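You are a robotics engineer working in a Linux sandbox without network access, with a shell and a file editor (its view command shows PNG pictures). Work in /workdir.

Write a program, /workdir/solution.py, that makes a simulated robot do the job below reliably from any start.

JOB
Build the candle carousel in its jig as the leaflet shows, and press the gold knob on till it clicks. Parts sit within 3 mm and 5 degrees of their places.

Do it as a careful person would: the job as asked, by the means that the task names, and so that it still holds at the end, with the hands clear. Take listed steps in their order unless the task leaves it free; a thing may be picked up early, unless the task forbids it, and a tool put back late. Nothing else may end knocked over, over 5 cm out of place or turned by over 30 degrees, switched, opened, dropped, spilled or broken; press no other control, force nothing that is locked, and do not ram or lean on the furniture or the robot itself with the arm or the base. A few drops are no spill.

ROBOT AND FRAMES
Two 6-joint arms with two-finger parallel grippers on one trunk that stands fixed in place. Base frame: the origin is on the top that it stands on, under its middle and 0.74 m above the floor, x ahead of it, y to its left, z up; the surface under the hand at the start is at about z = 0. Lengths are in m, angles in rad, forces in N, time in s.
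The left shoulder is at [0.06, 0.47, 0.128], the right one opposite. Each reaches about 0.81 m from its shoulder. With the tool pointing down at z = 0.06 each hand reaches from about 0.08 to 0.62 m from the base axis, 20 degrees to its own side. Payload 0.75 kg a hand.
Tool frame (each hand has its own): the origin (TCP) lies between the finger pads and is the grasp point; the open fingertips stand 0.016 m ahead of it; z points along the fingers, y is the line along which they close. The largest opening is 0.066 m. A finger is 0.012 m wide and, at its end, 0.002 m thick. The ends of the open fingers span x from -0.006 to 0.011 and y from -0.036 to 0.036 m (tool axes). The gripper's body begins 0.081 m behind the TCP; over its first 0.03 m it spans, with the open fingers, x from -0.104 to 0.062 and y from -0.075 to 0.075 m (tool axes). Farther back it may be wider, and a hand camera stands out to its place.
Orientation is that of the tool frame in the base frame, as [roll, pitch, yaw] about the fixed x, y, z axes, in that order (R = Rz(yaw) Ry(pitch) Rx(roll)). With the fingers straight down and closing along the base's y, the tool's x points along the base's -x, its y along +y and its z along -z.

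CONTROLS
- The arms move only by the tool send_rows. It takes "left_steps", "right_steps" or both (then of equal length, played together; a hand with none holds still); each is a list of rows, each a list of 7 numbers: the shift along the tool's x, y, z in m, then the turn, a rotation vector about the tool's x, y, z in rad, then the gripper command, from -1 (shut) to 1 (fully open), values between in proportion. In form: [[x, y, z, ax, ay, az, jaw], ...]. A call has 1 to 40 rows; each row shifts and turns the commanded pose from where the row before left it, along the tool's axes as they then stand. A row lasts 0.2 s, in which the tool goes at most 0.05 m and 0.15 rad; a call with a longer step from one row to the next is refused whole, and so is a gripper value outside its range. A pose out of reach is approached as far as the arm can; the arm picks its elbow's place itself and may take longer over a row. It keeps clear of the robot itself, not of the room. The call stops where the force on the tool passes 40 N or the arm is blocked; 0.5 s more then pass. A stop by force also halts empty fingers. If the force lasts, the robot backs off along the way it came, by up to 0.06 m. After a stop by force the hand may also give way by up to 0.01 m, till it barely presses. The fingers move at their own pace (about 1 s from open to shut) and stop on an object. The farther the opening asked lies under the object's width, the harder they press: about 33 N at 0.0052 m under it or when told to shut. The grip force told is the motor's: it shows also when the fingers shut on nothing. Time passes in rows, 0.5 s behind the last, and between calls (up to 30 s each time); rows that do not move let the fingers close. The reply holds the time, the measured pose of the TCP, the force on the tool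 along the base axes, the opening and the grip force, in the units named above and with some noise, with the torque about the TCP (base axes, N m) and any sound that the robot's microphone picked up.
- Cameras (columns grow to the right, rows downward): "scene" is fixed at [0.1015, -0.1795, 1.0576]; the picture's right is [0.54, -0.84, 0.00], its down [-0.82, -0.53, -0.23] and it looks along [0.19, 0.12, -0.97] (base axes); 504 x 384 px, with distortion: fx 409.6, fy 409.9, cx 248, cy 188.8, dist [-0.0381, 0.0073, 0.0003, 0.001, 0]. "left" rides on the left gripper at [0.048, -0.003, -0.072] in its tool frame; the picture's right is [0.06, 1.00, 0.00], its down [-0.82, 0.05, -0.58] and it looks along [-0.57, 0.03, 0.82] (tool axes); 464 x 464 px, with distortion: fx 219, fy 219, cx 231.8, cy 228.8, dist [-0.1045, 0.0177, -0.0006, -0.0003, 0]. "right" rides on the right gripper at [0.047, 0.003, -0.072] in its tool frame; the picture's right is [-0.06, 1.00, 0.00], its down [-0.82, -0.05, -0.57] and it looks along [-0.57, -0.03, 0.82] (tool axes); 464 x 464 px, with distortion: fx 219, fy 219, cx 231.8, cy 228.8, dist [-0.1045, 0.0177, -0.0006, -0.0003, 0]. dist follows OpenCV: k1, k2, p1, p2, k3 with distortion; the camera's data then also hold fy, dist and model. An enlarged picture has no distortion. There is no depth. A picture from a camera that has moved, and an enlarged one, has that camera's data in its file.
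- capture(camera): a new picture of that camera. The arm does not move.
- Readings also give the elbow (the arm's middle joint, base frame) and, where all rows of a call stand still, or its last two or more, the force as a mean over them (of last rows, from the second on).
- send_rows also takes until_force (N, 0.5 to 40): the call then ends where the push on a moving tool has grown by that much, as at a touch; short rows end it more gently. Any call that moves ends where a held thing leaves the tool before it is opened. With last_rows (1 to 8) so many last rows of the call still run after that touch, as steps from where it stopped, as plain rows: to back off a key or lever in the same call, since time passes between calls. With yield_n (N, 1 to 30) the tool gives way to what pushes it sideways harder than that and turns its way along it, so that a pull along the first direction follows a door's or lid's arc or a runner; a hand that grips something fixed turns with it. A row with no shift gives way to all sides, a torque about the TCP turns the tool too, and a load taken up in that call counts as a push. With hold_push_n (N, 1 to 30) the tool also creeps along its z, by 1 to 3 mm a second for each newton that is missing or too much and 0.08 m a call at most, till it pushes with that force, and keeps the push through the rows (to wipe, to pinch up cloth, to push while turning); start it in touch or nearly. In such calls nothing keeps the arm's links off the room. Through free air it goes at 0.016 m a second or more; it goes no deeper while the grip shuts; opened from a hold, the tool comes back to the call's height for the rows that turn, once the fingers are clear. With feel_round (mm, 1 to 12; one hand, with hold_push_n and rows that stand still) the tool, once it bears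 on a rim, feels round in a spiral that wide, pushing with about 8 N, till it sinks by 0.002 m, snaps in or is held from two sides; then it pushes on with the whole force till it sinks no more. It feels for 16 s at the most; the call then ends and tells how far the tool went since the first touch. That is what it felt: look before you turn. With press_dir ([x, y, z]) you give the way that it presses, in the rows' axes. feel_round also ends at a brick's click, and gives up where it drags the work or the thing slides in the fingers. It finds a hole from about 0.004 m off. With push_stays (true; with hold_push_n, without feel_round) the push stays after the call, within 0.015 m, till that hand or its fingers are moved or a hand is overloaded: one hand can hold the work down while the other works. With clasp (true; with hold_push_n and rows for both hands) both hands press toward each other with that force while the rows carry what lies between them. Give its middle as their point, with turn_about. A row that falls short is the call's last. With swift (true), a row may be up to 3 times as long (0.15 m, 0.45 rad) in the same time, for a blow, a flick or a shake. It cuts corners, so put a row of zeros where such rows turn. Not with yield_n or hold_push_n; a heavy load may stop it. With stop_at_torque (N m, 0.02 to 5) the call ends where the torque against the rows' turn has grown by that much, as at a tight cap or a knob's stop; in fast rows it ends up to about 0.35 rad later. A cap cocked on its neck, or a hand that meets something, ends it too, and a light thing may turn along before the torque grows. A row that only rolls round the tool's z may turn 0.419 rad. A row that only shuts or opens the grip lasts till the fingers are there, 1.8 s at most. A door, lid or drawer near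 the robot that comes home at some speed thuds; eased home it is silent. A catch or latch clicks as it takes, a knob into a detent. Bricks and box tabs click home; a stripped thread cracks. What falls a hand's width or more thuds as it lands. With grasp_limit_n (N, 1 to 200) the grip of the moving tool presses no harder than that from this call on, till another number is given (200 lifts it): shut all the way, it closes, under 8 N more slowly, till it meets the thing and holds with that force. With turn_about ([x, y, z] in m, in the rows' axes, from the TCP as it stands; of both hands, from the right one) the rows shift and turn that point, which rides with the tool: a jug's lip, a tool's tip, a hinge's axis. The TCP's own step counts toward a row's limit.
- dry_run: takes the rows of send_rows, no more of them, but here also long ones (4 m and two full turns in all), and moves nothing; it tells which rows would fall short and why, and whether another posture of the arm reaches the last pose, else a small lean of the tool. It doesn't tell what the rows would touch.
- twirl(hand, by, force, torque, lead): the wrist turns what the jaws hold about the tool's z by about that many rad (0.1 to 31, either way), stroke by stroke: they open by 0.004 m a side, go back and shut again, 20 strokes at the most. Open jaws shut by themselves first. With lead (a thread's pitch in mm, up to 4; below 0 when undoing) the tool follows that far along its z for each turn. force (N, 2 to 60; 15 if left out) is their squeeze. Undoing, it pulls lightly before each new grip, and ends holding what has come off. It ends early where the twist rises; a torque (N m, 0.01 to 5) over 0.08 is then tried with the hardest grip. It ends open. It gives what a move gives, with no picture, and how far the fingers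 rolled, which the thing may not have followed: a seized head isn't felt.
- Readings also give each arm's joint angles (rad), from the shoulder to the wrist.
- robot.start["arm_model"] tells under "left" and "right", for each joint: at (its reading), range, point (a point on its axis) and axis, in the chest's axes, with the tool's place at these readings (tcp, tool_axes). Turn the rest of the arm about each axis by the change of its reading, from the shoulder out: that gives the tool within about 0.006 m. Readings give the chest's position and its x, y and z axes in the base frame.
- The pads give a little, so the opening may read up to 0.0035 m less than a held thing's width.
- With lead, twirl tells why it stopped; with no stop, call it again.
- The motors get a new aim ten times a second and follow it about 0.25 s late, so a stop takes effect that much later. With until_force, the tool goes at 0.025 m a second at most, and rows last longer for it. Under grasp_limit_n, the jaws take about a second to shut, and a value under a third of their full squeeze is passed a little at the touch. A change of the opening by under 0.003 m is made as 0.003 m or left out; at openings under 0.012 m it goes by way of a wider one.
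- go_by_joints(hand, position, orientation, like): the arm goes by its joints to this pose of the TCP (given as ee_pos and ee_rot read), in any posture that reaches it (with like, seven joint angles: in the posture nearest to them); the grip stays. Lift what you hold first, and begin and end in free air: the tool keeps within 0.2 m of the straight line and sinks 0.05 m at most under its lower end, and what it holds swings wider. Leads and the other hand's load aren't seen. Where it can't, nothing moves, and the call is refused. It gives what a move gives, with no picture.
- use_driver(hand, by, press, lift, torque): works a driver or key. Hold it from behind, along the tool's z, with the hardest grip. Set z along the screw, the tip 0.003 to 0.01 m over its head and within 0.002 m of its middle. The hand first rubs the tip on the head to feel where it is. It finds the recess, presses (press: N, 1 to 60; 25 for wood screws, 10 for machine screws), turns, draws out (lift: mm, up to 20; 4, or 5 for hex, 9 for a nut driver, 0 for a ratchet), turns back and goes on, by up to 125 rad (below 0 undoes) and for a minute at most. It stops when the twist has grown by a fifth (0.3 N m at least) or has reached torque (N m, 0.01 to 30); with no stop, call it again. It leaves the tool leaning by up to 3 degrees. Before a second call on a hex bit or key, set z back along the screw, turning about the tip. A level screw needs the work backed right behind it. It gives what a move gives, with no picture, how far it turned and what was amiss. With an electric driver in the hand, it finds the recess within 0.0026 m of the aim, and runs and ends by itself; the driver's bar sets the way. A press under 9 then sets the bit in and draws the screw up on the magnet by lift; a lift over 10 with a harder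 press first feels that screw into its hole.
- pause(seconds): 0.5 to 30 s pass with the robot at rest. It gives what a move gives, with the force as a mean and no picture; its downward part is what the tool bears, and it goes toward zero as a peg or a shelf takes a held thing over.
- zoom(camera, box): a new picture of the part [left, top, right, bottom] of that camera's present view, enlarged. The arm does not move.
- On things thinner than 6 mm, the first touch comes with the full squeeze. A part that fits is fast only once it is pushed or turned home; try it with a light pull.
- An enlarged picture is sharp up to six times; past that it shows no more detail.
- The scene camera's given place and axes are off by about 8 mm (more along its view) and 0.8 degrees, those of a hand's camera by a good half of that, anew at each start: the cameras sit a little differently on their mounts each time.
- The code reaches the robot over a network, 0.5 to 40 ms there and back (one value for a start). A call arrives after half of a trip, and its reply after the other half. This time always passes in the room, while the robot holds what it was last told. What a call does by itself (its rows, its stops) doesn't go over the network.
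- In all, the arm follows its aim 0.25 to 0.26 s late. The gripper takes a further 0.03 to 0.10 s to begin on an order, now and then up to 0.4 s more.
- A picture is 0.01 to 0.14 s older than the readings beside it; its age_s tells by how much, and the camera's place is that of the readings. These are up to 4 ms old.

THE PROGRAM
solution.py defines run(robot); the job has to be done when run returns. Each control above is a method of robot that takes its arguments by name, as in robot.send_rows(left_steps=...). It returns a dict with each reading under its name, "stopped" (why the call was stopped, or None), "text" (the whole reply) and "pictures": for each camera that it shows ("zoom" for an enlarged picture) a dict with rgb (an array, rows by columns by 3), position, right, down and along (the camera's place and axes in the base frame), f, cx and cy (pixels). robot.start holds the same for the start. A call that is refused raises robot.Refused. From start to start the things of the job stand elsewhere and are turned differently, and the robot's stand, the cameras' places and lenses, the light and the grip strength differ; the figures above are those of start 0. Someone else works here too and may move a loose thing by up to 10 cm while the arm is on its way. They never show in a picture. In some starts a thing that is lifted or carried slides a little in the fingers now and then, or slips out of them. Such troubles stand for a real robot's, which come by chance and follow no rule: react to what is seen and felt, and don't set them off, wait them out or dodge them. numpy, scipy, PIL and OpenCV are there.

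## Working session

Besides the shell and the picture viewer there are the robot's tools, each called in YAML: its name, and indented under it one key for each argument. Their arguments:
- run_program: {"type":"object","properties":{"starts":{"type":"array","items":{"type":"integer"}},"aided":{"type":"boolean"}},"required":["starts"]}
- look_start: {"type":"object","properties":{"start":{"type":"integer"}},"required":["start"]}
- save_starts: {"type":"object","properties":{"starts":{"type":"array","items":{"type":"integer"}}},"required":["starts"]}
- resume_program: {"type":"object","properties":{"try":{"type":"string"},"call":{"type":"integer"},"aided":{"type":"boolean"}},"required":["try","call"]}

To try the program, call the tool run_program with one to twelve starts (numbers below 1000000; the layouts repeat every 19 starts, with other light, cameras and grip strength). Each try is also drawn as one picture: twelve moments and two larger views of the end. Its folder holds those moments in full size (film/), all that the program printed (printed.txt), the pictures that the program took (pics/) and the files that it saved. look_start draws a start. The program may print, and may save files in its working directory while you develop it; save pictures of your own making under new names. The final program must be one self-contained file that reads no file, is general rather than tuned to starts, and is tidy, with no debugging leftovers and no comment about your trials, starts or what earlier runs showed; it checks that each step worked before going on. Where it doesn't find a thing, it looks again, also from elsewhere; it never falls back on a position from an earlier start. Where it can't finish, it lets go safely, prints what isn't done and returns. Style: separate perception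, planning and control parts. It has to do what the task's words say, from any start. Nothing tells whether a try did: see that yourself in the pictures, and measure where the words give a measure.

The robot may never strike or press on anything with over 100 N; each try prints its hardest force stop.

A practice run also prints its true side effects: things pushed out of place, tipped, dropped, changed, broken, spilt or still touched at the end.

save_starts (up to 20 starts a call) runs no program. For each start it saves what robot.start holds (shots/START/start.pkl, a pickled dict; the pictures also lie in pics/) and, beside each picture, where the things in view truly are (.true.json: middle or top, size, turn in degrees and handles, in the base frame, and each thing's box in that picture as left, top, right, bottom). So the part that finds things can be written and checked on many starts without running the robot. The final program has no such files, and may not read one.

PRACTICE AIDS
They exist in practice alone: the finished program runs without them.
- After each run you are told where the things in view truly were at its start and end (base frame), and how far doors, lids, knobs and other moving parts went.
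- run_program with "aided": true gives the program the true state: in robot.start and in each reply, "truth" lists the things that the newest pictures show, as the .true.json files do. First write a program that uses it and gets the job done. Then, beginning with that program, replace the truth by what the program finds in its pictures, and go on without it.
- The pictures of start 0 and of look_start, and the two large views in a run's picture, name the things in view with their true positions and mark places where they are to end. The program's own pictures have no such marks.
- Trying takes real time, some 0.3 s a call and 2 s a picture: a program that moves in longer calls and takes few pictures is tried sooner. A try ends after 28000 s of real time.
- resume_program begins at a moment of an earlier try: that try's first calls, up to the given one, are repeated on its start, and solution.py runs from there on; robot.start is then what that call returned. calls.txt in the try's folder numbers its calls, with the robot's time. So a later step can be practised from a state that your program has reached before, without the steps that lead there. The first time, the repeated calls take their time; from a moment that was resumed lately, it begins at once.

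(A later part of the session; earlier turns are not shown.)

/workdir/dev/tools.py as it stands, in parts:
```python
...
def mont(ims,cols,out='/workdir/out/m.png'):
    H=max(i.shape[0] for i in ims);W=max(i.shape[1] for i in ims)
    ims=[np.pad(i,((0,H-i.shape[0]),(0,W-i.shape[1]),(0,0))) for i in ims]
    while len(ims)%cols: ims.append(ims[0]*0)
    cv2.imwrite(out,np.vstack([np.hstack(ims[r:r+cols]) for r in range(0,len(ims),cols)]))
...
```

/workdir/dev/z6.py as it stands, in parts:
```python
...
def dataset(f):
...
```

```bash
cd /workdir; cat src/h_bench.py src/i_scout.py src/j_fit.py src/k_job.py
```

```text
# ======================================================================================
# The bench: what stands where, and how the hands get about and look at it
# ======================================================================================

LENS_DOUBT = doubt(1.2, 0.3)
MIDDLE = np.array([0.33, 0.0, 0.0])


class Bench:
    def __init__(self, robot):
        self.link = Link(robot)
        self.hands = [Hand(self.link, side) for side in SHOULDERS]
        self.calibration = Calibration({hand.side: hand.arm for hand in self.hands})
        self.base, self.things, self.surveyed = None, [], False

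    def other(self, hand):
        return self.hands[hand is self.hands[0]]

    def all(self, kind):
        return [thing for thing in self.things if thing.kind is kind]

    def seated(self, kind):
        return [part for part in self.all(kind) if part.seat]

    def loose(self, kind):
        return [part for part in self.all(kind) if not part.seat]

    def reseat(self):
        """Lets the snowmen follow the turntable, which spins freely."""
        for part in self.seated(SNOWMAN):
            part.pose = part.seat.pose_for(SNOWMAN, part.pose)

    def room(self, hand, bulk=None, without=(), other_arm=True):
        """The room for one hand, among all things but those left out."""
        other = self.other(hand)
        pieces = [(BOUNDS, frame()), (POLE, frame()), (TURRET, other.arm.root)]
        pieces += [(thing.kind.bulk, thing.pose) for thing in self.things if thing not in (*without, hand.held)]
        if other_arm:
            fore, tool = other.arm.links(other.joints)
            pieces += [(other.bulk(), tool), (FOREARM_BULK, fore)]
        tall = not self.surveyed or any(part is not hand.held for part in self.loose(TURNTABLE))
        return Room(hand.arm, bulk or hand.bulk(), Bulk.of(pieces), 0.205 if tall else 0.085)

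    def route(self, hand, joints):
        """A clear path for a hand as things stand; or None."""
        if not hand.aim_known:
            hand.jump(hand.joints)
        room = self.room(hand)
        alone = self.room(hand, other_arm=False).gaps(joints[None])[0, 0]
        return room.route(hand.joints, joints) if room.gaps(joints[None])[0, 0] >= min(alone, 0.03) else None

    def go(self, hand, joints):
        """Takes a hand to a posture by a clear path; the other hand makes way if it has to."""
        if norm((joints - hand.joints) * LEVERS) < 0.01:
            return
        corners, other = self.route(hand, joints), self.other(hand)
        if corners is None and norm((other.joints - other.arm.parked()) * LEVERS) > 0.03:
            self.park(other)
            corners = self.route(hand, joints)
        if corners is None:
            raise Trouble(f"no clear way for the {hand.side} arm")
        hand.travel(corners)

    def park(self, hand):
        if norm((hand.joints - hand.arm.parked()) * LEVERS) > 0.03:
            corners = self.route(hand, hand.arm.parked())
            if corners is None:
                raise Trouble(f"no clear way back for the {hand.side} arm")
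            hand.travel(corners)

    def view(self, hand, lens, around=None, radius=None):
        view = hand.view(lens, around, radius)
        view.riders += self.other(hand).bodies()
        return view

    def viewpoints(self, hand, target, distances, slopes, merit, gap=0.025):
        """Clear postures for a look at the target, those with the most merit first."""
        joints = viewpoints(hand.arm, target, distances, slopes)
        room = self.room(hand, other_arm=self.other(hand).held is not None)
        joints = joints[(room.gaps(joints) > (gap, room.floor - 0.02)).all(1)]
        return joints[np.argsort(-merit(joints))] if len(joints) else joints

    def visibility(self, hand, joints, points, scene):
        """For each posture, the share of the points that the camera shows, clear of the scene
        and of its own open fingers."""
        tools, mount = hand.arm.tool(joints), hand.arm.mount
        eyes, seen = (tools @ mount)[:, :3, 3], []
        for point in points:
            rays = unit(np.einsum("nji,nj->ni", tools[:, :3, :3], point - eyes))
            blocked = [np.isfinite(solid.cast(mount[:3, 3], rays)[0]) for solid in fingers(FULL_OPENING / MM)]
            seen.append((rays @ mount[:3, 2] > np.cos(43 * DEG)) & ~np.any(blocked, 0)
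                        & (cast(scene, point, unit(eyes - point))[0] > norm(eyes - point)))
        return np.mean(seen, 0)

    def free_spots(self, kind):
        """Bare places on the table with room for a part, those between the two arms first."""
        places = np.c_[DICE.uniform(0.14, 0.52, 600), DICE.uniform(-0.4, 0.4, 600), np.zeros(600)]
        poses = frames(about(2, DICE.uniform(0, np.pi, 600)), places)
        outline = kind.load if kind is BAR else Bulk(disc(kind.radius / MM, 0, kind.height / MM))
        fixed = self.room(self.hands[0], other_arm=False).with_turret
        poses = poses[gaps(outline, poses, fixed)[:, 0] > 0.025]
        poses = np.array([pose for pose in poses if self.bare(apply(pose, outline.balls[:, :3]))]).reshape(-1, 4, 4)
        return [Spot(pose) for pose in poses[np.argsort(norm(poses[:, :3, 3] - (0.25, 0, 0)))]]

    def bare(self, points):
        return True

    def wake(self):
        """Lifts the hands from wherever they stand and parks them."""
        for hand in self.hands:
            inward = unit((SHOULDERS[hand.side] - hand.tool[:3, 3]) * (1, 1, 0))
            hand.send(hand.arm.straight(hand.tool, shifted(hand.tool, 0.07 * (UP + inward)), 0.02))
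            hand.jump(hand.arm.parked())

    def meet_base(self, hand):
        """Looks for the base with a hand whose errors aren't known yet."""
        aims = [MIDDLE + (0, y, 0) for y in (0, -0.25, 0.25)] + [MIDDLE - (0.15, 0, 0)] * 2
        if self.base:
            aims.insert(0, self.base.point(0))
        for aim in aims:
            for _ in range(3):
                self.go(hand, self.fresh_viewpoint(hand, aim, (0.33, 0.45), (45, 75)))
                view = self.view(hand, hand.lens())
                aim = green_patch(view)
                if aim is None:
                    break
                base, lens = fit_base(view, aim)
                if base.support > 0.55:
                    if self.base is None:
                        self.base = Part(BASE, base.pose)
                        self.things.append(self.base)
                        self.calibration.place = np.r_[base.pose[:2, 3], yaw_of(base.pose)]
                    if abs(wrap(yaw_of(base.pose) - yaw_of(self.base.pose))) > np.pi / 2:
                        base.pose = base.pose @ standing(0, 0, 0, np.pi)
                    return self.learn(hand, lens, base)
        raise Trouble("the base wasn't found")

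    def fresh_viewpoint(self, hand, target, distances, slopes):
        """A viewpoint near the target, in a posture unlike those that the base was seen from."""
        known = np.array([sight[0] for sight in self.calibration.base_sights[hand.side]] + [hand.joints])

        def merit(joints):
            novelty = norm((joints[:, None] - known) * (1, 1, 1, 0.8, 1, 0.5)).min(1)
            return np.minimum(novelty, 0.9) - 3 * norm(hand.arm.tool(joints)[:, :3, 3] - target)

        for more in (0, 0.15, 0.3):
            for joints in self.viewpoints(hand, target, (distances[0], distances[1] + more),
                                          (slopes[0] - 60 * more, slopes[1]), merit):
                return joints
        raise Trouble(f"the {hand.side} hand finds no viewpoint")

    def learn(self, hand, lens, base):
        self.calibration.saw_base(hand.side, hand.joints, lens, base.pose)
        self.calibration.solve()
        self.base.pose = self.calibration.base

    def study_fingers(self, hand, wide):
        """Finds how the camera sits on the hand from where it shows the fingertips."""
        grip, lens = hand.fingers(), hand.lens()
        wide.lens = lens
        doubts = {lens: doubt(6, 0.6)}
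        fit([wide], [grip], doubts, (24, 18, 12, 8, 5), [grip])
        close = hand.view(lens, apply(grip.pose, (0, 0, 0.008)), hand.opening / 2 + 0.02)
        close.riders = []
        fit([wide, close], [grip], doubts, (6, 4, 3, 2), [grip])
        if grip.support > 0.55:
            self.calibration.saw_fingers(hand.side, lens, grip.pose)

    def calibrate(self):
        """Has each hand look at the base, and at its own fingers, in several postures."""
        for hand in self.hands:
            self.meet_base(hand)
            for opening in (0.066, 0.02, 0.04, 0.02, 0.066, 0.04, 0.066, 0.066, 0.066, 0.066):
                hand.asked_opening = opening
                self.go(hand, self.fresh_viewpoint(hand, self.base.point(0), (0.28, 0.42), (35, 88)))
                lens = hand.lens()
                views = [self.view(hand, lens)]
                fit(views, self.things, {lens: doubt(8, 2)}, (16, 10, 6, 4), [self.base])
                views.append(self.view(hand, lens, self.base.point(0.02), 0.125))
                fit(views, self.things, {lens: doubt(8, 2)}, (5, 3, 2, 2), [self.base])
                if self.base.support > 0.55:
                    self.learn(hand, lens, self.base)
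                if len(self.calibration.finger_sights[hand.side]) < 3:
                    views[0].riders = []
                    self.study_fingers(hand, views[0])
                if len(self.calibration.base_sights[hand.side]) >= 7:
                    break
            self.park(hand)
        self.calibration.solve()
        self.calibration.settled = self.calibration.place.copy()
        self.base.pose = self.calibration.base
class Scout:
    def __init__(self, bench):
        self.bench = bench
# ======================================================================================
# Assembly: taking one part to its seat
# ======================================================================================

IN_HAND = doubt(4, (0.6, 3, 0.6))    # in the tool's axes: a held part can turn only about the pads
SET_DOWN = doubt(3, (3, 3, 5))
SEATED = {TURNTABLE: doubt((0.4, 0.4, 0.3), (0.3, 0.3, 5)), PILLAR: doubt(0.3, 0.15)}
RUN_UP = 14 * MM
SEEN = 0.35    # the least support of a part that counts as seen


def squared(kind, in_hand):
    """A part's pose in the tool frame, turned so that its sides lie flat against the pads."""
    across = in_hand[1, :3]
    flat = unit(across * ((0, 1, 0) if kind is BAR else (1, 1, 0)))
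    rot = in_hand[:3, :3] @ swing(flat, across)
    return frame(rot, PAD - rot @ apply(inverse(in_hand), PAD))


class Fitter:
    """Picks parts up and sets them into their seats, checking each move by eye."""

    def __init__(self, bench):
        self.bench = bench
        self.planner = Planner(bench, least_gap=MM, least_slack=-0.1)

    def make(self, move):
        self.pick(move.hand, move.part, move.tool)
        self.place(move.hand, move.seat)

    def inspect(self, hand, part, reach):
        """Fits a loose part, which may be off by the reach, in the hand's pictures."""
        bench, kind, lens, before = self.bench, part.kind, hand.lens(), part.pose
        views = [bench.view(hand, lens), bench.view(hand, lens, apply(before, kind.centre), kind.size + reach)]
        part.pose = best_place(views[1], kind, [before], [t for t in bench.things if t is not part], reach)[0]
        doubts = {part: resting_doubt(part)}
        fit(views[:1], bench.things, doubts, (6, 4), expected={part: before})
        fit(views, bench.things, doubts, (6, 4, 3, 2), expected={part: before})
        if part.support < SEEN or norm(apply(part.pose, kind.centre) - apply(before, kind.centre)) > reach:
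            part.pose = before
            raise Trouble(f"the {kind.name} isn't where it was")

    def pick(self, hand, part, tool):
        """Grips a loose part and lifts it. The first look is from above its top, as it may have been moved."""
        bench, kind, planned = self.bench, part.kind, part.pose

        def goal():
            return part.aligned(planned) @ inverse(planned) @ tool

        hand.asked_opening = min(kind.width + 2 * ENTRY_SLACK, FULL_OPENING)
        rise = max(kind.height + 25 * MM - backed(tool, APPROACH)[2, 3], 25 * MM)
        bench.go(hand, hand.arm.joints(raised(backed(tool, APPROACH), rise)))
        self.inspect(hand, part, 10 * MM)
        hand.line(backed(goal(), APPROACH))
        approach = Approach(hand, goal(), -RUN_UP * tool[:3, 2])
        self.inspect(hand, part, 6 * MM)
        for _ in range(2):
            approach.run(backed(goal(), 18 * MM))
        self.inspect(hand, part, 4 * MM)
        for _ in range(4):
            arrived = approach.run(goal())
            miss = np.abs(apply(inverse(goal()) @ hand.tool, PAD) - PAD)
            if not arrived or (miss < np.array([1.5, 1.0, 1.5]) * MM).all():
                break
        print("reached", twist_between(goal(), hand.tool) / doubt(1, 1))
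        if norm(miss) > 4 * MM:
            raise Trouble(f"the fingers don't get round the {kind.name}")
        hand.relax()
        hand.grip(0.0)
        print("gripped", kind.name, hand.side, hand.opening)
        if not kind.least_width - 3.5 * MM < hand.opening < kind.width + 1.5 * MM:
            raise Trouble(f"the grip on the {kind.name} is wrong")
        hand.held, hand.in_hand = part, inverse(hand.tool) @ part.pose
        self.lift(hand)
        self.watch(hand)

    def lift(self, hand):
        """Raises the held part straight up till it is clear of what it stood in or on."""
        room, heights = self.bench.room(hand, other_arm=False), lift_of(hand.held.kind) + np.arange(6) * 8 * MM
        joints = hand.arm.joints(np.array([raised(hand.tool, height) for height in heights]))
        clear = np.minimum(room.gaps(joints)[:, 0], 6 * MM) - (slack(joints) < -0.1)
        hand.line(raised(hand.tool, heights[clear.argmax()]), 8 * MM)

    def views_of(self, part, hands):
        """Whole pictures from the hands, and enlarged ones of the part's feet."""
        bench, kind = self.bench, part.kind
        lenses = {hand: hand.lens() for hand in hands if hand}
        wide = [bench.view(hand, lens) for hand, lens in lenses.items()]
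        sights = [(foot + 5 * MM * UP, min(kind.radius, 0.02 if kind is BAR else 0.03) + 0.02) for foot in kind.feet]
        close = []
        for hand, lens in lenses.items():
            whole = [(kind.centre, kind.size)] if kind.height > 0.05 and hand is not hands[0] else []
            close += [bench.view(hand, lens, apply(part.pose, point), radius) for point, radius in sights + whole]
        return wide, close

    def observe(self, part, hands, seat, doubts, expected, guesses):
        """Fits a part in the hands' pictures, starting from the likeliest of the guesses. At a
        seat, the cameras' places and what carries the seat are fitted along with it."""
        bench = self.bench
        wide, close = self.views_of(part, hands)
        doubts, expected, anchors = {part: doubts}, {part: expected}, []
        if seat and not isinstance(seat, Spot):
            anchors = [bench.base]
            for view in wide:
                doubts[view.lens], expected[view.lens] = LENS_DOUBT, view.lens.pose
            for carrier in bench.seated(TURNTABLE) + bench.seated(PILLAR):
                if carrier in seat.carriers or (part.kind is BAR and carrier.kind is TURNTABLE):
                    doubts[carrier] = SEATED[carrier.kind]
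                    expected[carrier] = carrier.seat.pose_for(carrier.kind, carrier.pose)
        scores = likelihoods(wide, part, guesses, bench.things, 2.0)
        steps = norm(apply(guesses, part.kind.centre) - apply(part.pose, part.kind.centre))
        near = steps + 0.05 * norm(twist_between(part.pose, guesses)[:, 3:]) < 3.5 * MM
        if scores.max() > scores[near].max() + 0.06:
            print("slid", twist_between(part.pose, guesses[scores.argmax()]) / doubt(1, 1), scores.max(), scores[near].max())
            expected[part] = guesses[scores.argmax()] @ inverse(part.pose) @ expected[part]
            part.pose = guesses[scores.argmax()]
        fit(wide, bench.things, doubts, (10, 6, 4), anchors, expected)
        fit(wide + close, bench.things, doubts, (6, 4, 3, 2), anchors, expected)
        bench.reseat()
        if seat:
            print("watch", apply(inverse(seat.pose), part.point(0)) / MM, "lean", part.pose[:2, 2] / DEG, np.array(seat.offset(part)) / MM, f"{part.support:.2f}",
                  hands[0].link.reply[hands[0].side + "_ft_force"], hands[0].opening)

    def watch(self, hand, seat=None, helper=None):
        """Finds how the held part sits in the fingers, where it may have slid or turned."""
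        part, tool = hand.held, hand.tool
        if hand.empty:
            raise Trouble(f"the {part.kind.name} has slipped out")
        part.pose, pad = tool @ hand.in_hand, apply(tool, PAD)
        drops = np.arange(-4 * MM, part.point(part.kind.height)[2] - pad[2] + 9 * MM, MM)
        guesses = [frame(turn(angle * tool[:3, 1]), pad - drop * UP) @ shifted(part.pose, -pad)
                   for drop in drops for angle in np.arange(-12, 13, 1.5) * DEG]
        self.observe(part, [hand, helper], seat, firmness(IN_HAND, tool[:3, :3]),
                     tool @ squared(part.kind, hand.in_hand), np.array(guesses))
        if part.support > SEEN:
            hand.in_hand = inverse(tool) @ part.pose

    def post_helper(self, hand, seat):
        """Puts the other hand where its camera sees the seat's mouth from the side; None if it can't."""
        bench, helper, kind = self.bench, self.bench.other(hand), hand.held.kind
        target = apply(seat.pose, seat.gates[-1, 0] * UP)
        own = unit((hand.arm.lens(hand.joints)[:3, 3] - target)[:2])
        around = np.array([(9, 0, 5), (-9, 0, 5), (0, 9, 5), (0, -9, 5), (0, 0, 25), (0, 0, 45)]) * MM
        points = target + ((kind.feet @ seat.pose[:3, :3].T)[:, None] + around).reshape(-1, 3)
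        scene = [thing for thing in bench.things if thing is not hand.held] + hand.bodies()

        def merit(joints):
            eyes = helper.arm.lens(joints)[:, :3, 3]
            across = np.abs(unit((eyes - target)[:, :2]) @ (own[1], -own[0]))
            return (3 * bench.visibility(helper, joints, points, scene) + across - 5 * norm(eyes - target)
                    - unit(eyes - target)[:, 2] - 0.15 * norm((joints - helper.joints) * LEVERS))

        helper.asked_opening = FULL_OPENING
        for joints in bench.viewpoints(helper, target, (0.14, 0.4), (8, 45), merit, gap=0.04)[:3]:
            corners = bench.route(helper, joints)
            if corners is not None:
                helper.travel(corners)
                return helper
        return None

    def holding(self, hand, seat, height):
        """The tool pose that holds the part upright at a height over its seat."""
        return seat.pose_for(hand.held.kind, hand.tool @ hand.in_hand, height) @ inverse(hand.in_hand)

    def place(self, hand, seat):
        """Carries the held part to its seat, lowers it in, lets go and checks that it sits."""
        bench, part, kind = self.bench, hand.held, hand.held.kind
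        merit, tool = self.planner.placing(self.planner.room(hand, kind, EXIT_SLACK), kind, seat, inverse(hand.in_hand))
        if merit == -np.inf:
            raise Trouble(f"the {kind.name} can't be seated with this grip")
        bench.go(hand, hand.arm.joints(raised(tool, seat.mouth + hover_of(kind))))
        part.pose = hand.tool @ hand.in_hand
        helper = None if isinstance(seat, Spot) else self.post_helper(hand, seat)
        self.watch(hand, seat, helper)
        self.lower(hand, seat, helper)
        self.release(hand)
        guesses = np.array([raised(part.pose, height) for height in np.arange(-3, 15) * MM])
        self.observe(part, [hand, helper], seat, SET_DOWN, part.pose, guesses)
        if part.support < SEEN or not (isinstance(seat, Spot) or seat.holds(part)):
            raise Trouble(f"the {kind.name} doesn't sit right")
        if isinstance(seat, Spot):
            part.pose = frame(swing(part.pose[:3, 2], UP) @ part.pose[:3, :3], part.pose[:3, 3] * (1, 1, 0))
        else:
            part.pose, part.seat = seat.pose_for(kind, part.pose), seat

    def release(self, hand):
        """Opens the fingers as far as there is room for, and draws the hand back."""
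        kind, slacks = hand.held.kind, np.linspace(EXIT_SLACK, ENTRY_SLACK + 2 * MM, 5)
        joints = hand.arm.joints(np.array([backed(hand.tool, APPROACH * share) for share in (0, 0.3, 0.6, 1)]))
        clear = [min(self.planner.room(hand, kind, beside).gaps(joints)[:, 0].min(), beside) for beside in slacks]
        hand.relax()
        hand.grip(kind.width + 2 * slacks[np.argmax(clear)])
        hand.held = None
        hand.line(backed(hand.tool, APPROACH), 6 * MM)

    def lower(self, hand, seat, helper):
        """Lines the part up just above each gate, lowers it through and pushes it home. What is
        done next depends on where the part is seen to be."""
        part, lined, stuck, misses = hand.held, None, False, 0
        approach = Approach(hand, self.holding(hand, seat, seat.mouth), RUN_UP * UP)
        while misses < 10:
            beside, height = seat.offset(part)
            ahead = [gate for gate in seat.gates if height > gate[0] - 1.5 * MM or beside > 4 * MM]
            if not ahead and not stuck:
                if self.push_home(hand, seat, helper, approach):
                    return
                stuck, misses = True, misses + 2
                continue
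            gate, play = ahead[0] if ahead else seat.gates[-1]
            above = self.holding(hand, seat, gate + 3 * MM)
            if lined == gate and beside < play * (1 + misses / 4):
                print("enter", gate / MM)
                approach.go_on(self.holding(hand, seat, max(gate - 4 * MM, 0)))
                lined, misses = None, misses + (gate == seat.gates[-1, 0])
            elif approach.runs and lined is None and height > gate + 1.5 * MM and gate < seat.mouth:
                approach.go_on(above)
                lined = gate
            else:
                approach.settle(above, apply(hand.in_hand, part.kind.feet), 0.7 * play)
                lined, stuck, misses = gate, False, misses + (lined == gate)
            self.watch(hand, seat, helper)
        raise Trouble(f"the {part.kind.name} doesn't go in")

    def push_home(self, hand, seat, helper, approach):
        """Lowers the part the rest of the way, and tells whether it got there."""
        part = hand.held
        hand.heard = ""
        approach.go_on(self.holding(hand, seat, 0.0))
        if part.kind is KNOB and not isinstance(seat, Spot):
            return self.press(hand, seat, helper, approach)
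        for _ in range(3):
            self.watch(hand, seat, helper)
            if seat.offset(part)[1] < 1.2 * MM or approach.load() > 9:
                break
            approach.push(self.holding(hand, seat, 0.0), 3)
        return seat.offset(part)[1] < 1.5 * MM

    def press(self, hand, seat, helper, approach):
        """Presses the knob straight down, harder and harder, till it clicks."""
        goal = self.holding(hand, seat, 0.0)
        for _ in range(25):
            if "click" in hand.heard or approach.load() > 30:
                break
            approach.push(goal, 3)
            print("press", approach.load(), hand.force, (apply(hand.tool, PAD) - apply(goal, PAD)) / MM)
        self.watch(hand, seat, helper)
        return "click" in hand.heard or seat.offset(hand.held)[1] < 1.5 * MM
# ======================================================================================
# Assembly: the whole job
# ======================================================================================

class Job:
    def __init__(self, robot):
        self.bench = Bench(robot)
        self.scout, self.fitter = Scout(self.bench), Fitter(self.bench)

    def next_step(self):
        """The first kind of part that has empty seats, and those seats; or None."""
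        for kind, seats in leaflet_steps(self.bench):
            taken = [part.seat.pose[:3, 3] for part in self.bench.seated(kind)]
            empty = [seat for seat in seats if all(norm(seat.pose[:3, 3] - place) > 0.01 for place in taken)]
            if empty:
                return kind, empty
        return None

    def build(self):
        bench, planner = self.bench, Planner(self.bench)
        bench.wake()
        bench.calibrate()
        self.scout.survey()
        to_judge = [KNOB, FAN, BAR]
        while step := self.next_step():
            try:
                move = planner.move_aside(to_judge.pop(0)) if to_judge else planner.move(bench.loose(step[0]), step[1])
                if move:
                    print("=====", move.part.kind.name, move.hand.side, 180 - lean_of(move.tool) / DEG, (move.tool[2, 3] - move.part.pose[2, 3]) / MM, type(move.seat).__name__, bench.link.reply["t"])
                    self.fitter.make(move)
            except Trouble as trouble:
                print("!!!!!", trouble)
                if "where it was" not in str(trouble):
                    raise
                self.scout.find_again(move.part)
        for hand in bench.hands:
            bench.park(hand)
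```

```bash
cd /workdir; cat dev/x3.py dev/dbg.py dev/build.py dev/z6.py dev/tools.py
```

```text
def _tiles(b):
    D=[]
    def keep(cam,pic,pose): D.append(dict(cam=cam,pic=pic,pose=pose,joints=[h.joints for h in b.hands]))
    pic=b.link.picture("scene"); keep("scene",pic,lens_in(pic)); wide=View(pic,Body([],lens_in(pic)))
    for c in [b.base.point(0)]+[np.array([x,y,.02]) for x in (.12,.32,.52) for y in np.arange(-.5,.51,.2)]:
        px,d=wide.project(c); half=.16/d*wide.focal[0]*wide.size/wide.size[1]
        if wide.inside(px,-30):
            px=np.clip(px,half,wide.size-half-1); p=b.link.picture("scene",[int(v) for v in np.r_[px-half,px+half]]); keep("scene",p,lens_in(p))
    for h,sg in zip(b.hands,(1,-1)):
        for tgt in ((.2,.3*sg,0),(.48,.3*sg,0),(.3,0,0)):
            tgt=np.array(tgt)
            J=b.viewpoints(h,tgt,(.33,.45),(40,80),lambda j:-2*norm(h.arm.lens(j)[:,:2,3]-tgt[:2])-.3*norm((j-h.joints)*LEVERS))
            b.go(h,J[0]); L=h.lens(); keep(h.side,h.view(L).pic,L.pose); keep(h.side,h.view(L,tgt,.16).pic,L.pose)
        b.park(h)
    pickle.dump(dict(D=D,base=b.base.pose,arms=[(h.arm.errors,h.arm.given_mount) for h in b.hands],things=[(t.kind.name,t.pose) for t in b.things]),open("survey.pkl","wb"))
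def _survey(s):
    b=s.bench; n=len(b.things)
    for cam in ("scene","left","right"): truth_parts(b,truth_of(b.link.call("capture",camera=cam)))
    b.surveyed=False; _tiles(b); b.surveyed=True
    b.things.append(Part(LEAFLET,standing(.65,b.base.pose[1,3]-.02)))
def _again(s,part):
    b=s.bench; b.things.remove(part)
    for h in b.hands: b.park(h)
    truth_parts(b,[t for t in truth_of(b.link.call("capture",camera="scene")) if NAMES.get(t["name"],[0])[0] is part.kind])
Scout.survey,Scout.find_again=_survey,_again
def run(robot):
    j=Job(robot)
    try: j.build(); print("DONE")
    except Exception as e:
        import traceback; print(traceback.format_exc()[-700:])
    finally: save()
# ---- development hooks
import pickle, time, sys
np.set_printoptions(precision=2, suppress=True, linewidth=200)
_fit, _N = fit, [0]
def _dump(d):
    pickle.dump(d, open(f'fit{d["n"]:03d}.pkl', 'wb'))
def _overlay(view, traces):
    im = view.rgb.astype(np.uint8)[..., ::-1].copy()
    for t in traces:
        if t.view is view:
            t.update(); ok = t.met() & (t.weight > .1)
            for p, o in zip(t.pixels, ok):
                cv2.circle(im, tuple(int(x) for x in p * 16), 12, (255, 120, 0) if o else (255, 0, 255), -1, cv2.LINE_AA, 4)
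    return im
def fit(views, scene, doubts, reaches, anchors=(), expected=None):
    before = {b: b.pose for b in doubts}
    traces = _fit(views, scene, doubts, reaches, anchors, expected)
    if reaches[-1] <= 2:
        _N[0] += 1
        name = lambda b: b.kind.name if hasattr(b, "kind") else "fingers" if b.solids else "lens"
        print(f"  fit {_N[0]} {sys._getframe(1).f_code.co_name}:", "; ".join(
            f"{name(b)} {b.support:.2f}" + (f" {twist_between((expected or before).get(b, before[b]), b.pose) / doubt(1, 1)}" if b in doubts else "") for b in [*doubts, *anchors]))
        cv2.imwrite(f"fit{_N[0]:03d}.jpg", np.hstack([cv2.resize(_overlay(v, traces), (464, 464)) for v in views]), [1, 88])
        _dump(dict(n=_N[0], views=[dict(pic={k: (cv2.imencode('.png', x)[1] if k == 'rgb' else x) for k, x in v.pic.items()}, lens=id(v.lens), pose=v.lens.pose, riders=[(r.solids is PALM, len(r.solids), r.solids[0].corners[0, 1], r.pose) for r in v.riders]) for v in views],
                         scene=[(name(b), b.pose, b in doubts, b in anchors) for b in scene]))
    return traces
_vinit = View.__init__
def _vi(self, picture, lens, riders=()):
    _vinit(self, picture, lens, riders); self.pic = picture
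View.__init__ = _vi
SENDS=[]
_send=Hand.send
def _s(self,commands,**o):
    q0,c0,t0=self.joints,self.command,self.link.reply["t"]
    try: _send(self,commands,**o)
    finally: SENDS.append(dict(side=self.side,q0=q0,c0=c0,t0=t0,cmds=np.array(commands),c=self.command,q=self.joints,t=self.link.reply["t"],by=sys._getframe(1).f_code.co_name,held=self.held and self.held.kind.name,w=self.opening,g=self.link.reply[self.side+"_grasp_force"],f=self.link.reply[self.side+"_ft_force"]))
Hand.send=_s
def save():
    pickle.dump(SENDS, open("sends.pkl", "wb"))
NAMES = {"spindle turntable": (TURNTABLE, 30), "snowman figure": (SNOWMAN, 0), "taper candle": (CANDLE, 0), "turned pillar": (PILLAR, 0),
         "bridge bar": (BAR, 0), "fan wheel": (FAN, 0), "spindle knob": (KNOB, 0)}
import builtins
_log = open("log.txt", "w", buffering=1)
def print(*a, **k): builtins.print(*a, **k, file=_log)
def truth_parts(bench, truth):
    for t in truth:
        if t["name"] in NAMES:
            kind, dy = NAMES[t["name"]]
            p = Part(kind, standing(*t["centre"][:2], t["foot_top_z"][0], (t["yaw"] + dy) * DEG))
            p.pose=shifted(p.pose,bench.base.point(0)-(.33,round((bench.base.point(0)[1]-.02)/.05)*.05+.02,0))
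            if not any(o.kind is kind and norm(o.point(0) - p.point(0)) < .012 for o in bench.things):
                bench.things.append(p)
                if kind in (CANDLE, PILLAR): bench.things.append(Part(RACK, standing(*p.pose[:2,3], 0, 90 * DEG)))
    bench.surveyed = True
def truth_of(reply):
    t = reply["truth"]
    return t["things"] if isinstance(t, dict) else t

_call=Link.call
def _c(self,name,**a):
    r=_call(self,name,**a)
    if r.get("heard"): print("HEARD",r["heard"])
    return r
Link.call=_c
import glob,sys
s=''
for f in sorted(glob.glob('/workdir/src/*.py')): s+=open(f).read().rstrip('\n')+'\n\n\n'
for h in sys.argv[1:]: s+=open(f'/workdir/dev/{h}.py').read()+'\n\n'
open('/workdir/solution.py','w').write(s.rstrip('\n')+'\n')
print(s.count('\n'),'lines')
from tools import *
globals().update(load())
KN={k.name:k for k in KIT+[LEAFLET,RACK,BASE]}
def dataset(f):
    S=pickle.load(open(f,'rb')); arms={}
    for side,(e,m) in zip(('left','right'),S['arms']): arms[side]=Arm(side,m); arms[side].assume(e)
    V=[]
    for d in S['D']:
        if d['cam']=='scene': continue
        tool=arms[d['cam']].tool(d['joints'][d['cam']=='right'])
        V.append(View(d['pic'],Body([],d['pose']),[Body(fingers(66),tool),Body(PALM,tool)]))
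    return S,V,[Part(KN[n],p) for n,p in S['things']]
if __name__=='__main__':
  for f in sorted(glob.glob('/workdir/runs/02[23]*/survey.pkl'))[int(sys.argv[1]):int(sys.argv[2])]:
    S,V,T=dataset(f); base=Part(BASE,S['base']); print(f[14:25])
    for kind in KIT:
        t=time.time(); R=[sightings(v,kind,attitudes_of(kind,False),lambda p:0*p[:,0]) for v in V]
        poses,scores=[np.concatenate(c) for c in zip(*R)]; t=time.time()-t; out=[]
        for i in itertools.islice(peaks(kind,poses,scores,.02),kind.count+4):
            p=Part(kind,poses[i]); vs=[v for v in V if v.inside(v.project(p.middle)[0],-20) and .05<v.project(p.middle)[1]<SIGHT]
            fit(vs,[base,p],{p:resting_doubt(p)},(6,4,3,2))
            d=min([norm(q.middle-p.middle) for q in T if q.kind is kind]+[9])
            out.append(f"{scores[i]:.2f}/{p.support:.2f}"+(f"[{d/MM:.0f}]" if d<.015 else ''))
        print(f"  {kind.name[:4]} {t:.0f}s",' '.join(out))
import pickle,sys,os,glob,time,json
G={}
def load(*names):
    fs=sorted(glob.glob('/workdir/src/*.py'))
    for f in fs:
        if not names or os.path.basename(f)[0] in names: exec(compile(open(f).read(),f,'exec'),G)
    return G
import numpy as np,cv2
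np.set_printoptions(precision=2,suppress=True,linewidth=200)
def camT(p):
    M=np.eye(4);R=np.c_[p['right'],p['down'],p['along']];u,_,v=np.linalg.svd(R);M[:3,:3]=u@v;M[:3,3]=p['position'];return M
def overlay(view,traces,sc=2,found=True):
    im=cv2.resize(view.rgb.astype(np.uint8)[...,::-1],None,fx=sc,fy=sc,interpolation=cv2.INTER_CUBIC).copy()
    for t in traces:
        if t.view is not view: continue
        t.update()
        ok=(np.abs(t.misses()[0])<1.2)&(t.weight>.1) if hasattr(t,'found') and found else np.ones(len(t.pixels),bool)
        for p,o,pl in zip(t.pixels,ok,t.plain):
            cv2.circle(im,tuple(int(x) for x in ((p+.5)*sc-.5)*16),int(16*max(1,sc*.6)),((255,255,0) if pl else (255,0,0)) if o else (255,0,255),-1,cv2.LINE_AA,4)
    return im
def mont(ims,cols,out='/workdir/out/m.png'):
    H=max(i.shape[0] for i in ims);W=max(i.shape[1] for i in ims)
    ims=[np.pad(i,((0,H-i.shape[0]),(0,W-i.shape[1]),(0,0))) for i in ims]
    while len(ims)%cols: ims.append(ims[0]*0)
    cv2.imwrite(out,np.vstack([np.hstack(ims[r:r+cols]) for r in range(0,len(ims),cols)]))
def logpics(run):
    return [e for e in pickle.load(open(f'/workdir/runs/{run}/log.pkl','rb')) if e['tag']=='pic']
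def runpic(run,n):
    f=glob.glob(f'/workdir/runs/{run}/pics/{n}*.png')[0]
    p={k:(np.array(v) if isinstance(v,list) else v) for k,v in json.load(open(f[:-4]+'.json')).items()}
    p['rgb']=cv2.imread(f)[...,::-1].copy();return p
def adjust(groups,make,P,keys,reaches=(4,3,2,2,2),sig=1.0):
    """groups: list of (views,scene,[bodies using the shape]); refines P[keys] jointly with poses"""
    from scipy.spatial import cKDTree
    g=G
    for reach in reaches:
        A=np.eye(len(keys))/sig**2;b=np.zeros(len(keys))
        sol=make(P); per=[make({**P,k:P[k]+1e-3}) for k in keys]
        for views,scene,bodies in groups:
            for bd in bodies: bd.solids=sol
            trs=g['fit'](views,scene,(reach,))
            free=list({id(v.lens):v.lens for v in views}.values())+list(scene); free=[f for f in free if f.doubt is not None]
            n=6*len(free); H=np.zeros((n+len(keys),)*2); h=np.zeros(n+len(keys))
            for i,f in enumerate(free): H[6*i:6*i+6,6*i:6*i+6]=np.diag(f.doubt**-2.)
            for t in trs:
                miss,slope,pts=t.misses(); w=t.weight/(1+(miss/(reach/2.5))**2)**2
                J=np.zeros((len(miss),len(h)))
                for f,sg in((t.body,1),(t.view.lens,-1)):
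                    if f in free: i=free.index(f);J[:,6*i:6*i+6]=sg*np.c_[slope,np.cross(pts-f.pose[:3,3],slope)]
                if t.body in bodies:
                    eye=g['apply'](g['inverse'](t.body.pose),t.view.eye); sp=5*max(np.linalg.norm(eye),.08)/t.view.focal[0]
                    E=lambda S:np.vstack([s.edges(eye,sp)[0] for s in S if s.traced])
                    p0=E(sol); p0=p0[cKDTree(p0).query(t.points)[1]]
                    for j,S in enumerate(per):
                        p1=E(S); d=p1[cKDTree(p1).query(p0)[1]]-p0; d[np.linalg.norm(d,axis=1)>2e-5]=0
                        J[:,n+j]=((d@t.body.pose[:3,:3].T)*slope).sum(1)/1e-3
                H+=J.T@(J*w[:,None]);h+=J.T@(w*miss)
            K=np.linalg.solve(H[:n,:n],H[:n,n:]).T
            A+=H[n:,n:]-K@H[:n,n:]; b+=h[n:]-K@h[:n]
        d=np.linalg.solve(A,b)
        for k,x in zip(keys,d): P[k]+=x
    sd=np.sqrt(np.diag(np.linalg.inv(A)))
    print(' '.join(f'{k}={P[k]:.2f}({s:.2f})' for k,s in zip(keys,sd)))
    for views,scene,bodies in groups:
        for bd in bodies: bd.solids=make(P)
COL=[(200,0,0),(0,140,0),(0,0,220),(0,160,200),(180,0,180),(120,120,120),(0,0,0),(200,200,0)]
def plot(series,w=500,h=260,title='',dots=False,lim=None):
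    im=np.full((h,w,3),255,np.uint8)
    X=np.concatenate([np.asarray(s[0],float) for s in series]);Y=np.concatenate([np.asarray(s[1],float) for s in series])
    x0,x1,y0,y1=lim or (X.min(),X.max(),Y.min(),Y.max())
    f=lambda x,y:np.c_[35+(np.asarray(x)-x0)/(x1-x0+1e-12)*(w-45),h-18-(np.asarray(y)-y0)/(y1-y0+1e-12)*(h-35)].astype(np.int32)
    for ax,(a,b) in enumerate(((x0,x1),(y0,y1))):
        st=10**np.floor(np.log10((b-a)/3+1e-12)); st*=[1,2,5,10][np.searchsorted([1,2,5,10],(b-a)/9/st)]
        for t in np.arange(np.ceil(a/st),b/st+1e-9)*st:
            p=f([t,t],[y0,y1]) if ax==0 else f([x0,x1],[t,t]); cv2.line(im,tuple(map(int,p[0])),tuple(map(int,p[1])),(225,225,225))
            cv2.putText(im,f'{t:g}',(int(p[0][0])-8,h-4) if ax==0 else (2,int(p[0][1])+4),0,.35,(0,0,0))
    for i,s in enumerate(series):
        if dots:
            for p in f(*s[:2]): cv2.circle(im,tuple(map(int,p)),2,COL[i%8],-1)
        else: cv2.polylines(im,[f(*s[:2])],False,COL[i%8],1,cv2.LINE_AA)
    cv2.putText(im,title,(40,12),0,.45,(0,0,0)); return im
```

```bash
cd /workdir/dev; ls ../runs/02*/survey.pkl | wc -l; ls ../runs/02*/survey.pkl | tr '\n' ' '; cat > z7.py <<'E'
from z6 import *
f=sorted(glob.glob('/workdir/runs/02[23]*/survey.pkl'))[int(sys.argv[1])]
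S,V,T=dataset(f)
mont([v.rgb.astype(np.uint8)[...,::-1] for v in V],4)
E
python3 z7.py 0; du -sh ../runs; df -h /workdir | tail -1
```

```text
23
../runs/021_start0/survey.pkl ../runs/021_start12/survey.pkl ../runs/021_start13/survey.pkl ../runs/021_start15/survey.pkl ../runs/021_start6/survey.pkl ../runs/022_start19/survey.pkl ../runs/022_start20/survey.pkl ../runs/022_start22/survey.pkl ../runs/022_start23/survey.pkl ../runs/022_start24/survey.pkl ../runs/022_start27/survey.pkl ../runs/022_start29/survey.pkl ../runs/022_start33/survey.pkl ../runs/022_start35/survey.pkl ../runs/022_start36/survey.pkl ../runs/023_start0/survey.pkl ../runs/023_start11/survey.pkl ../runs/023_start12/survey.pkl ../runs/023_start15/survey.pkl ../runs/023_start18/survey.pkl ../runs/023_start2/survey.pkl ../runs/023_start7/survey.pkl ../runs/023_start9/survey.pkl 11G	../runs
/dev/vda        252G   13G   69G  16% /
```

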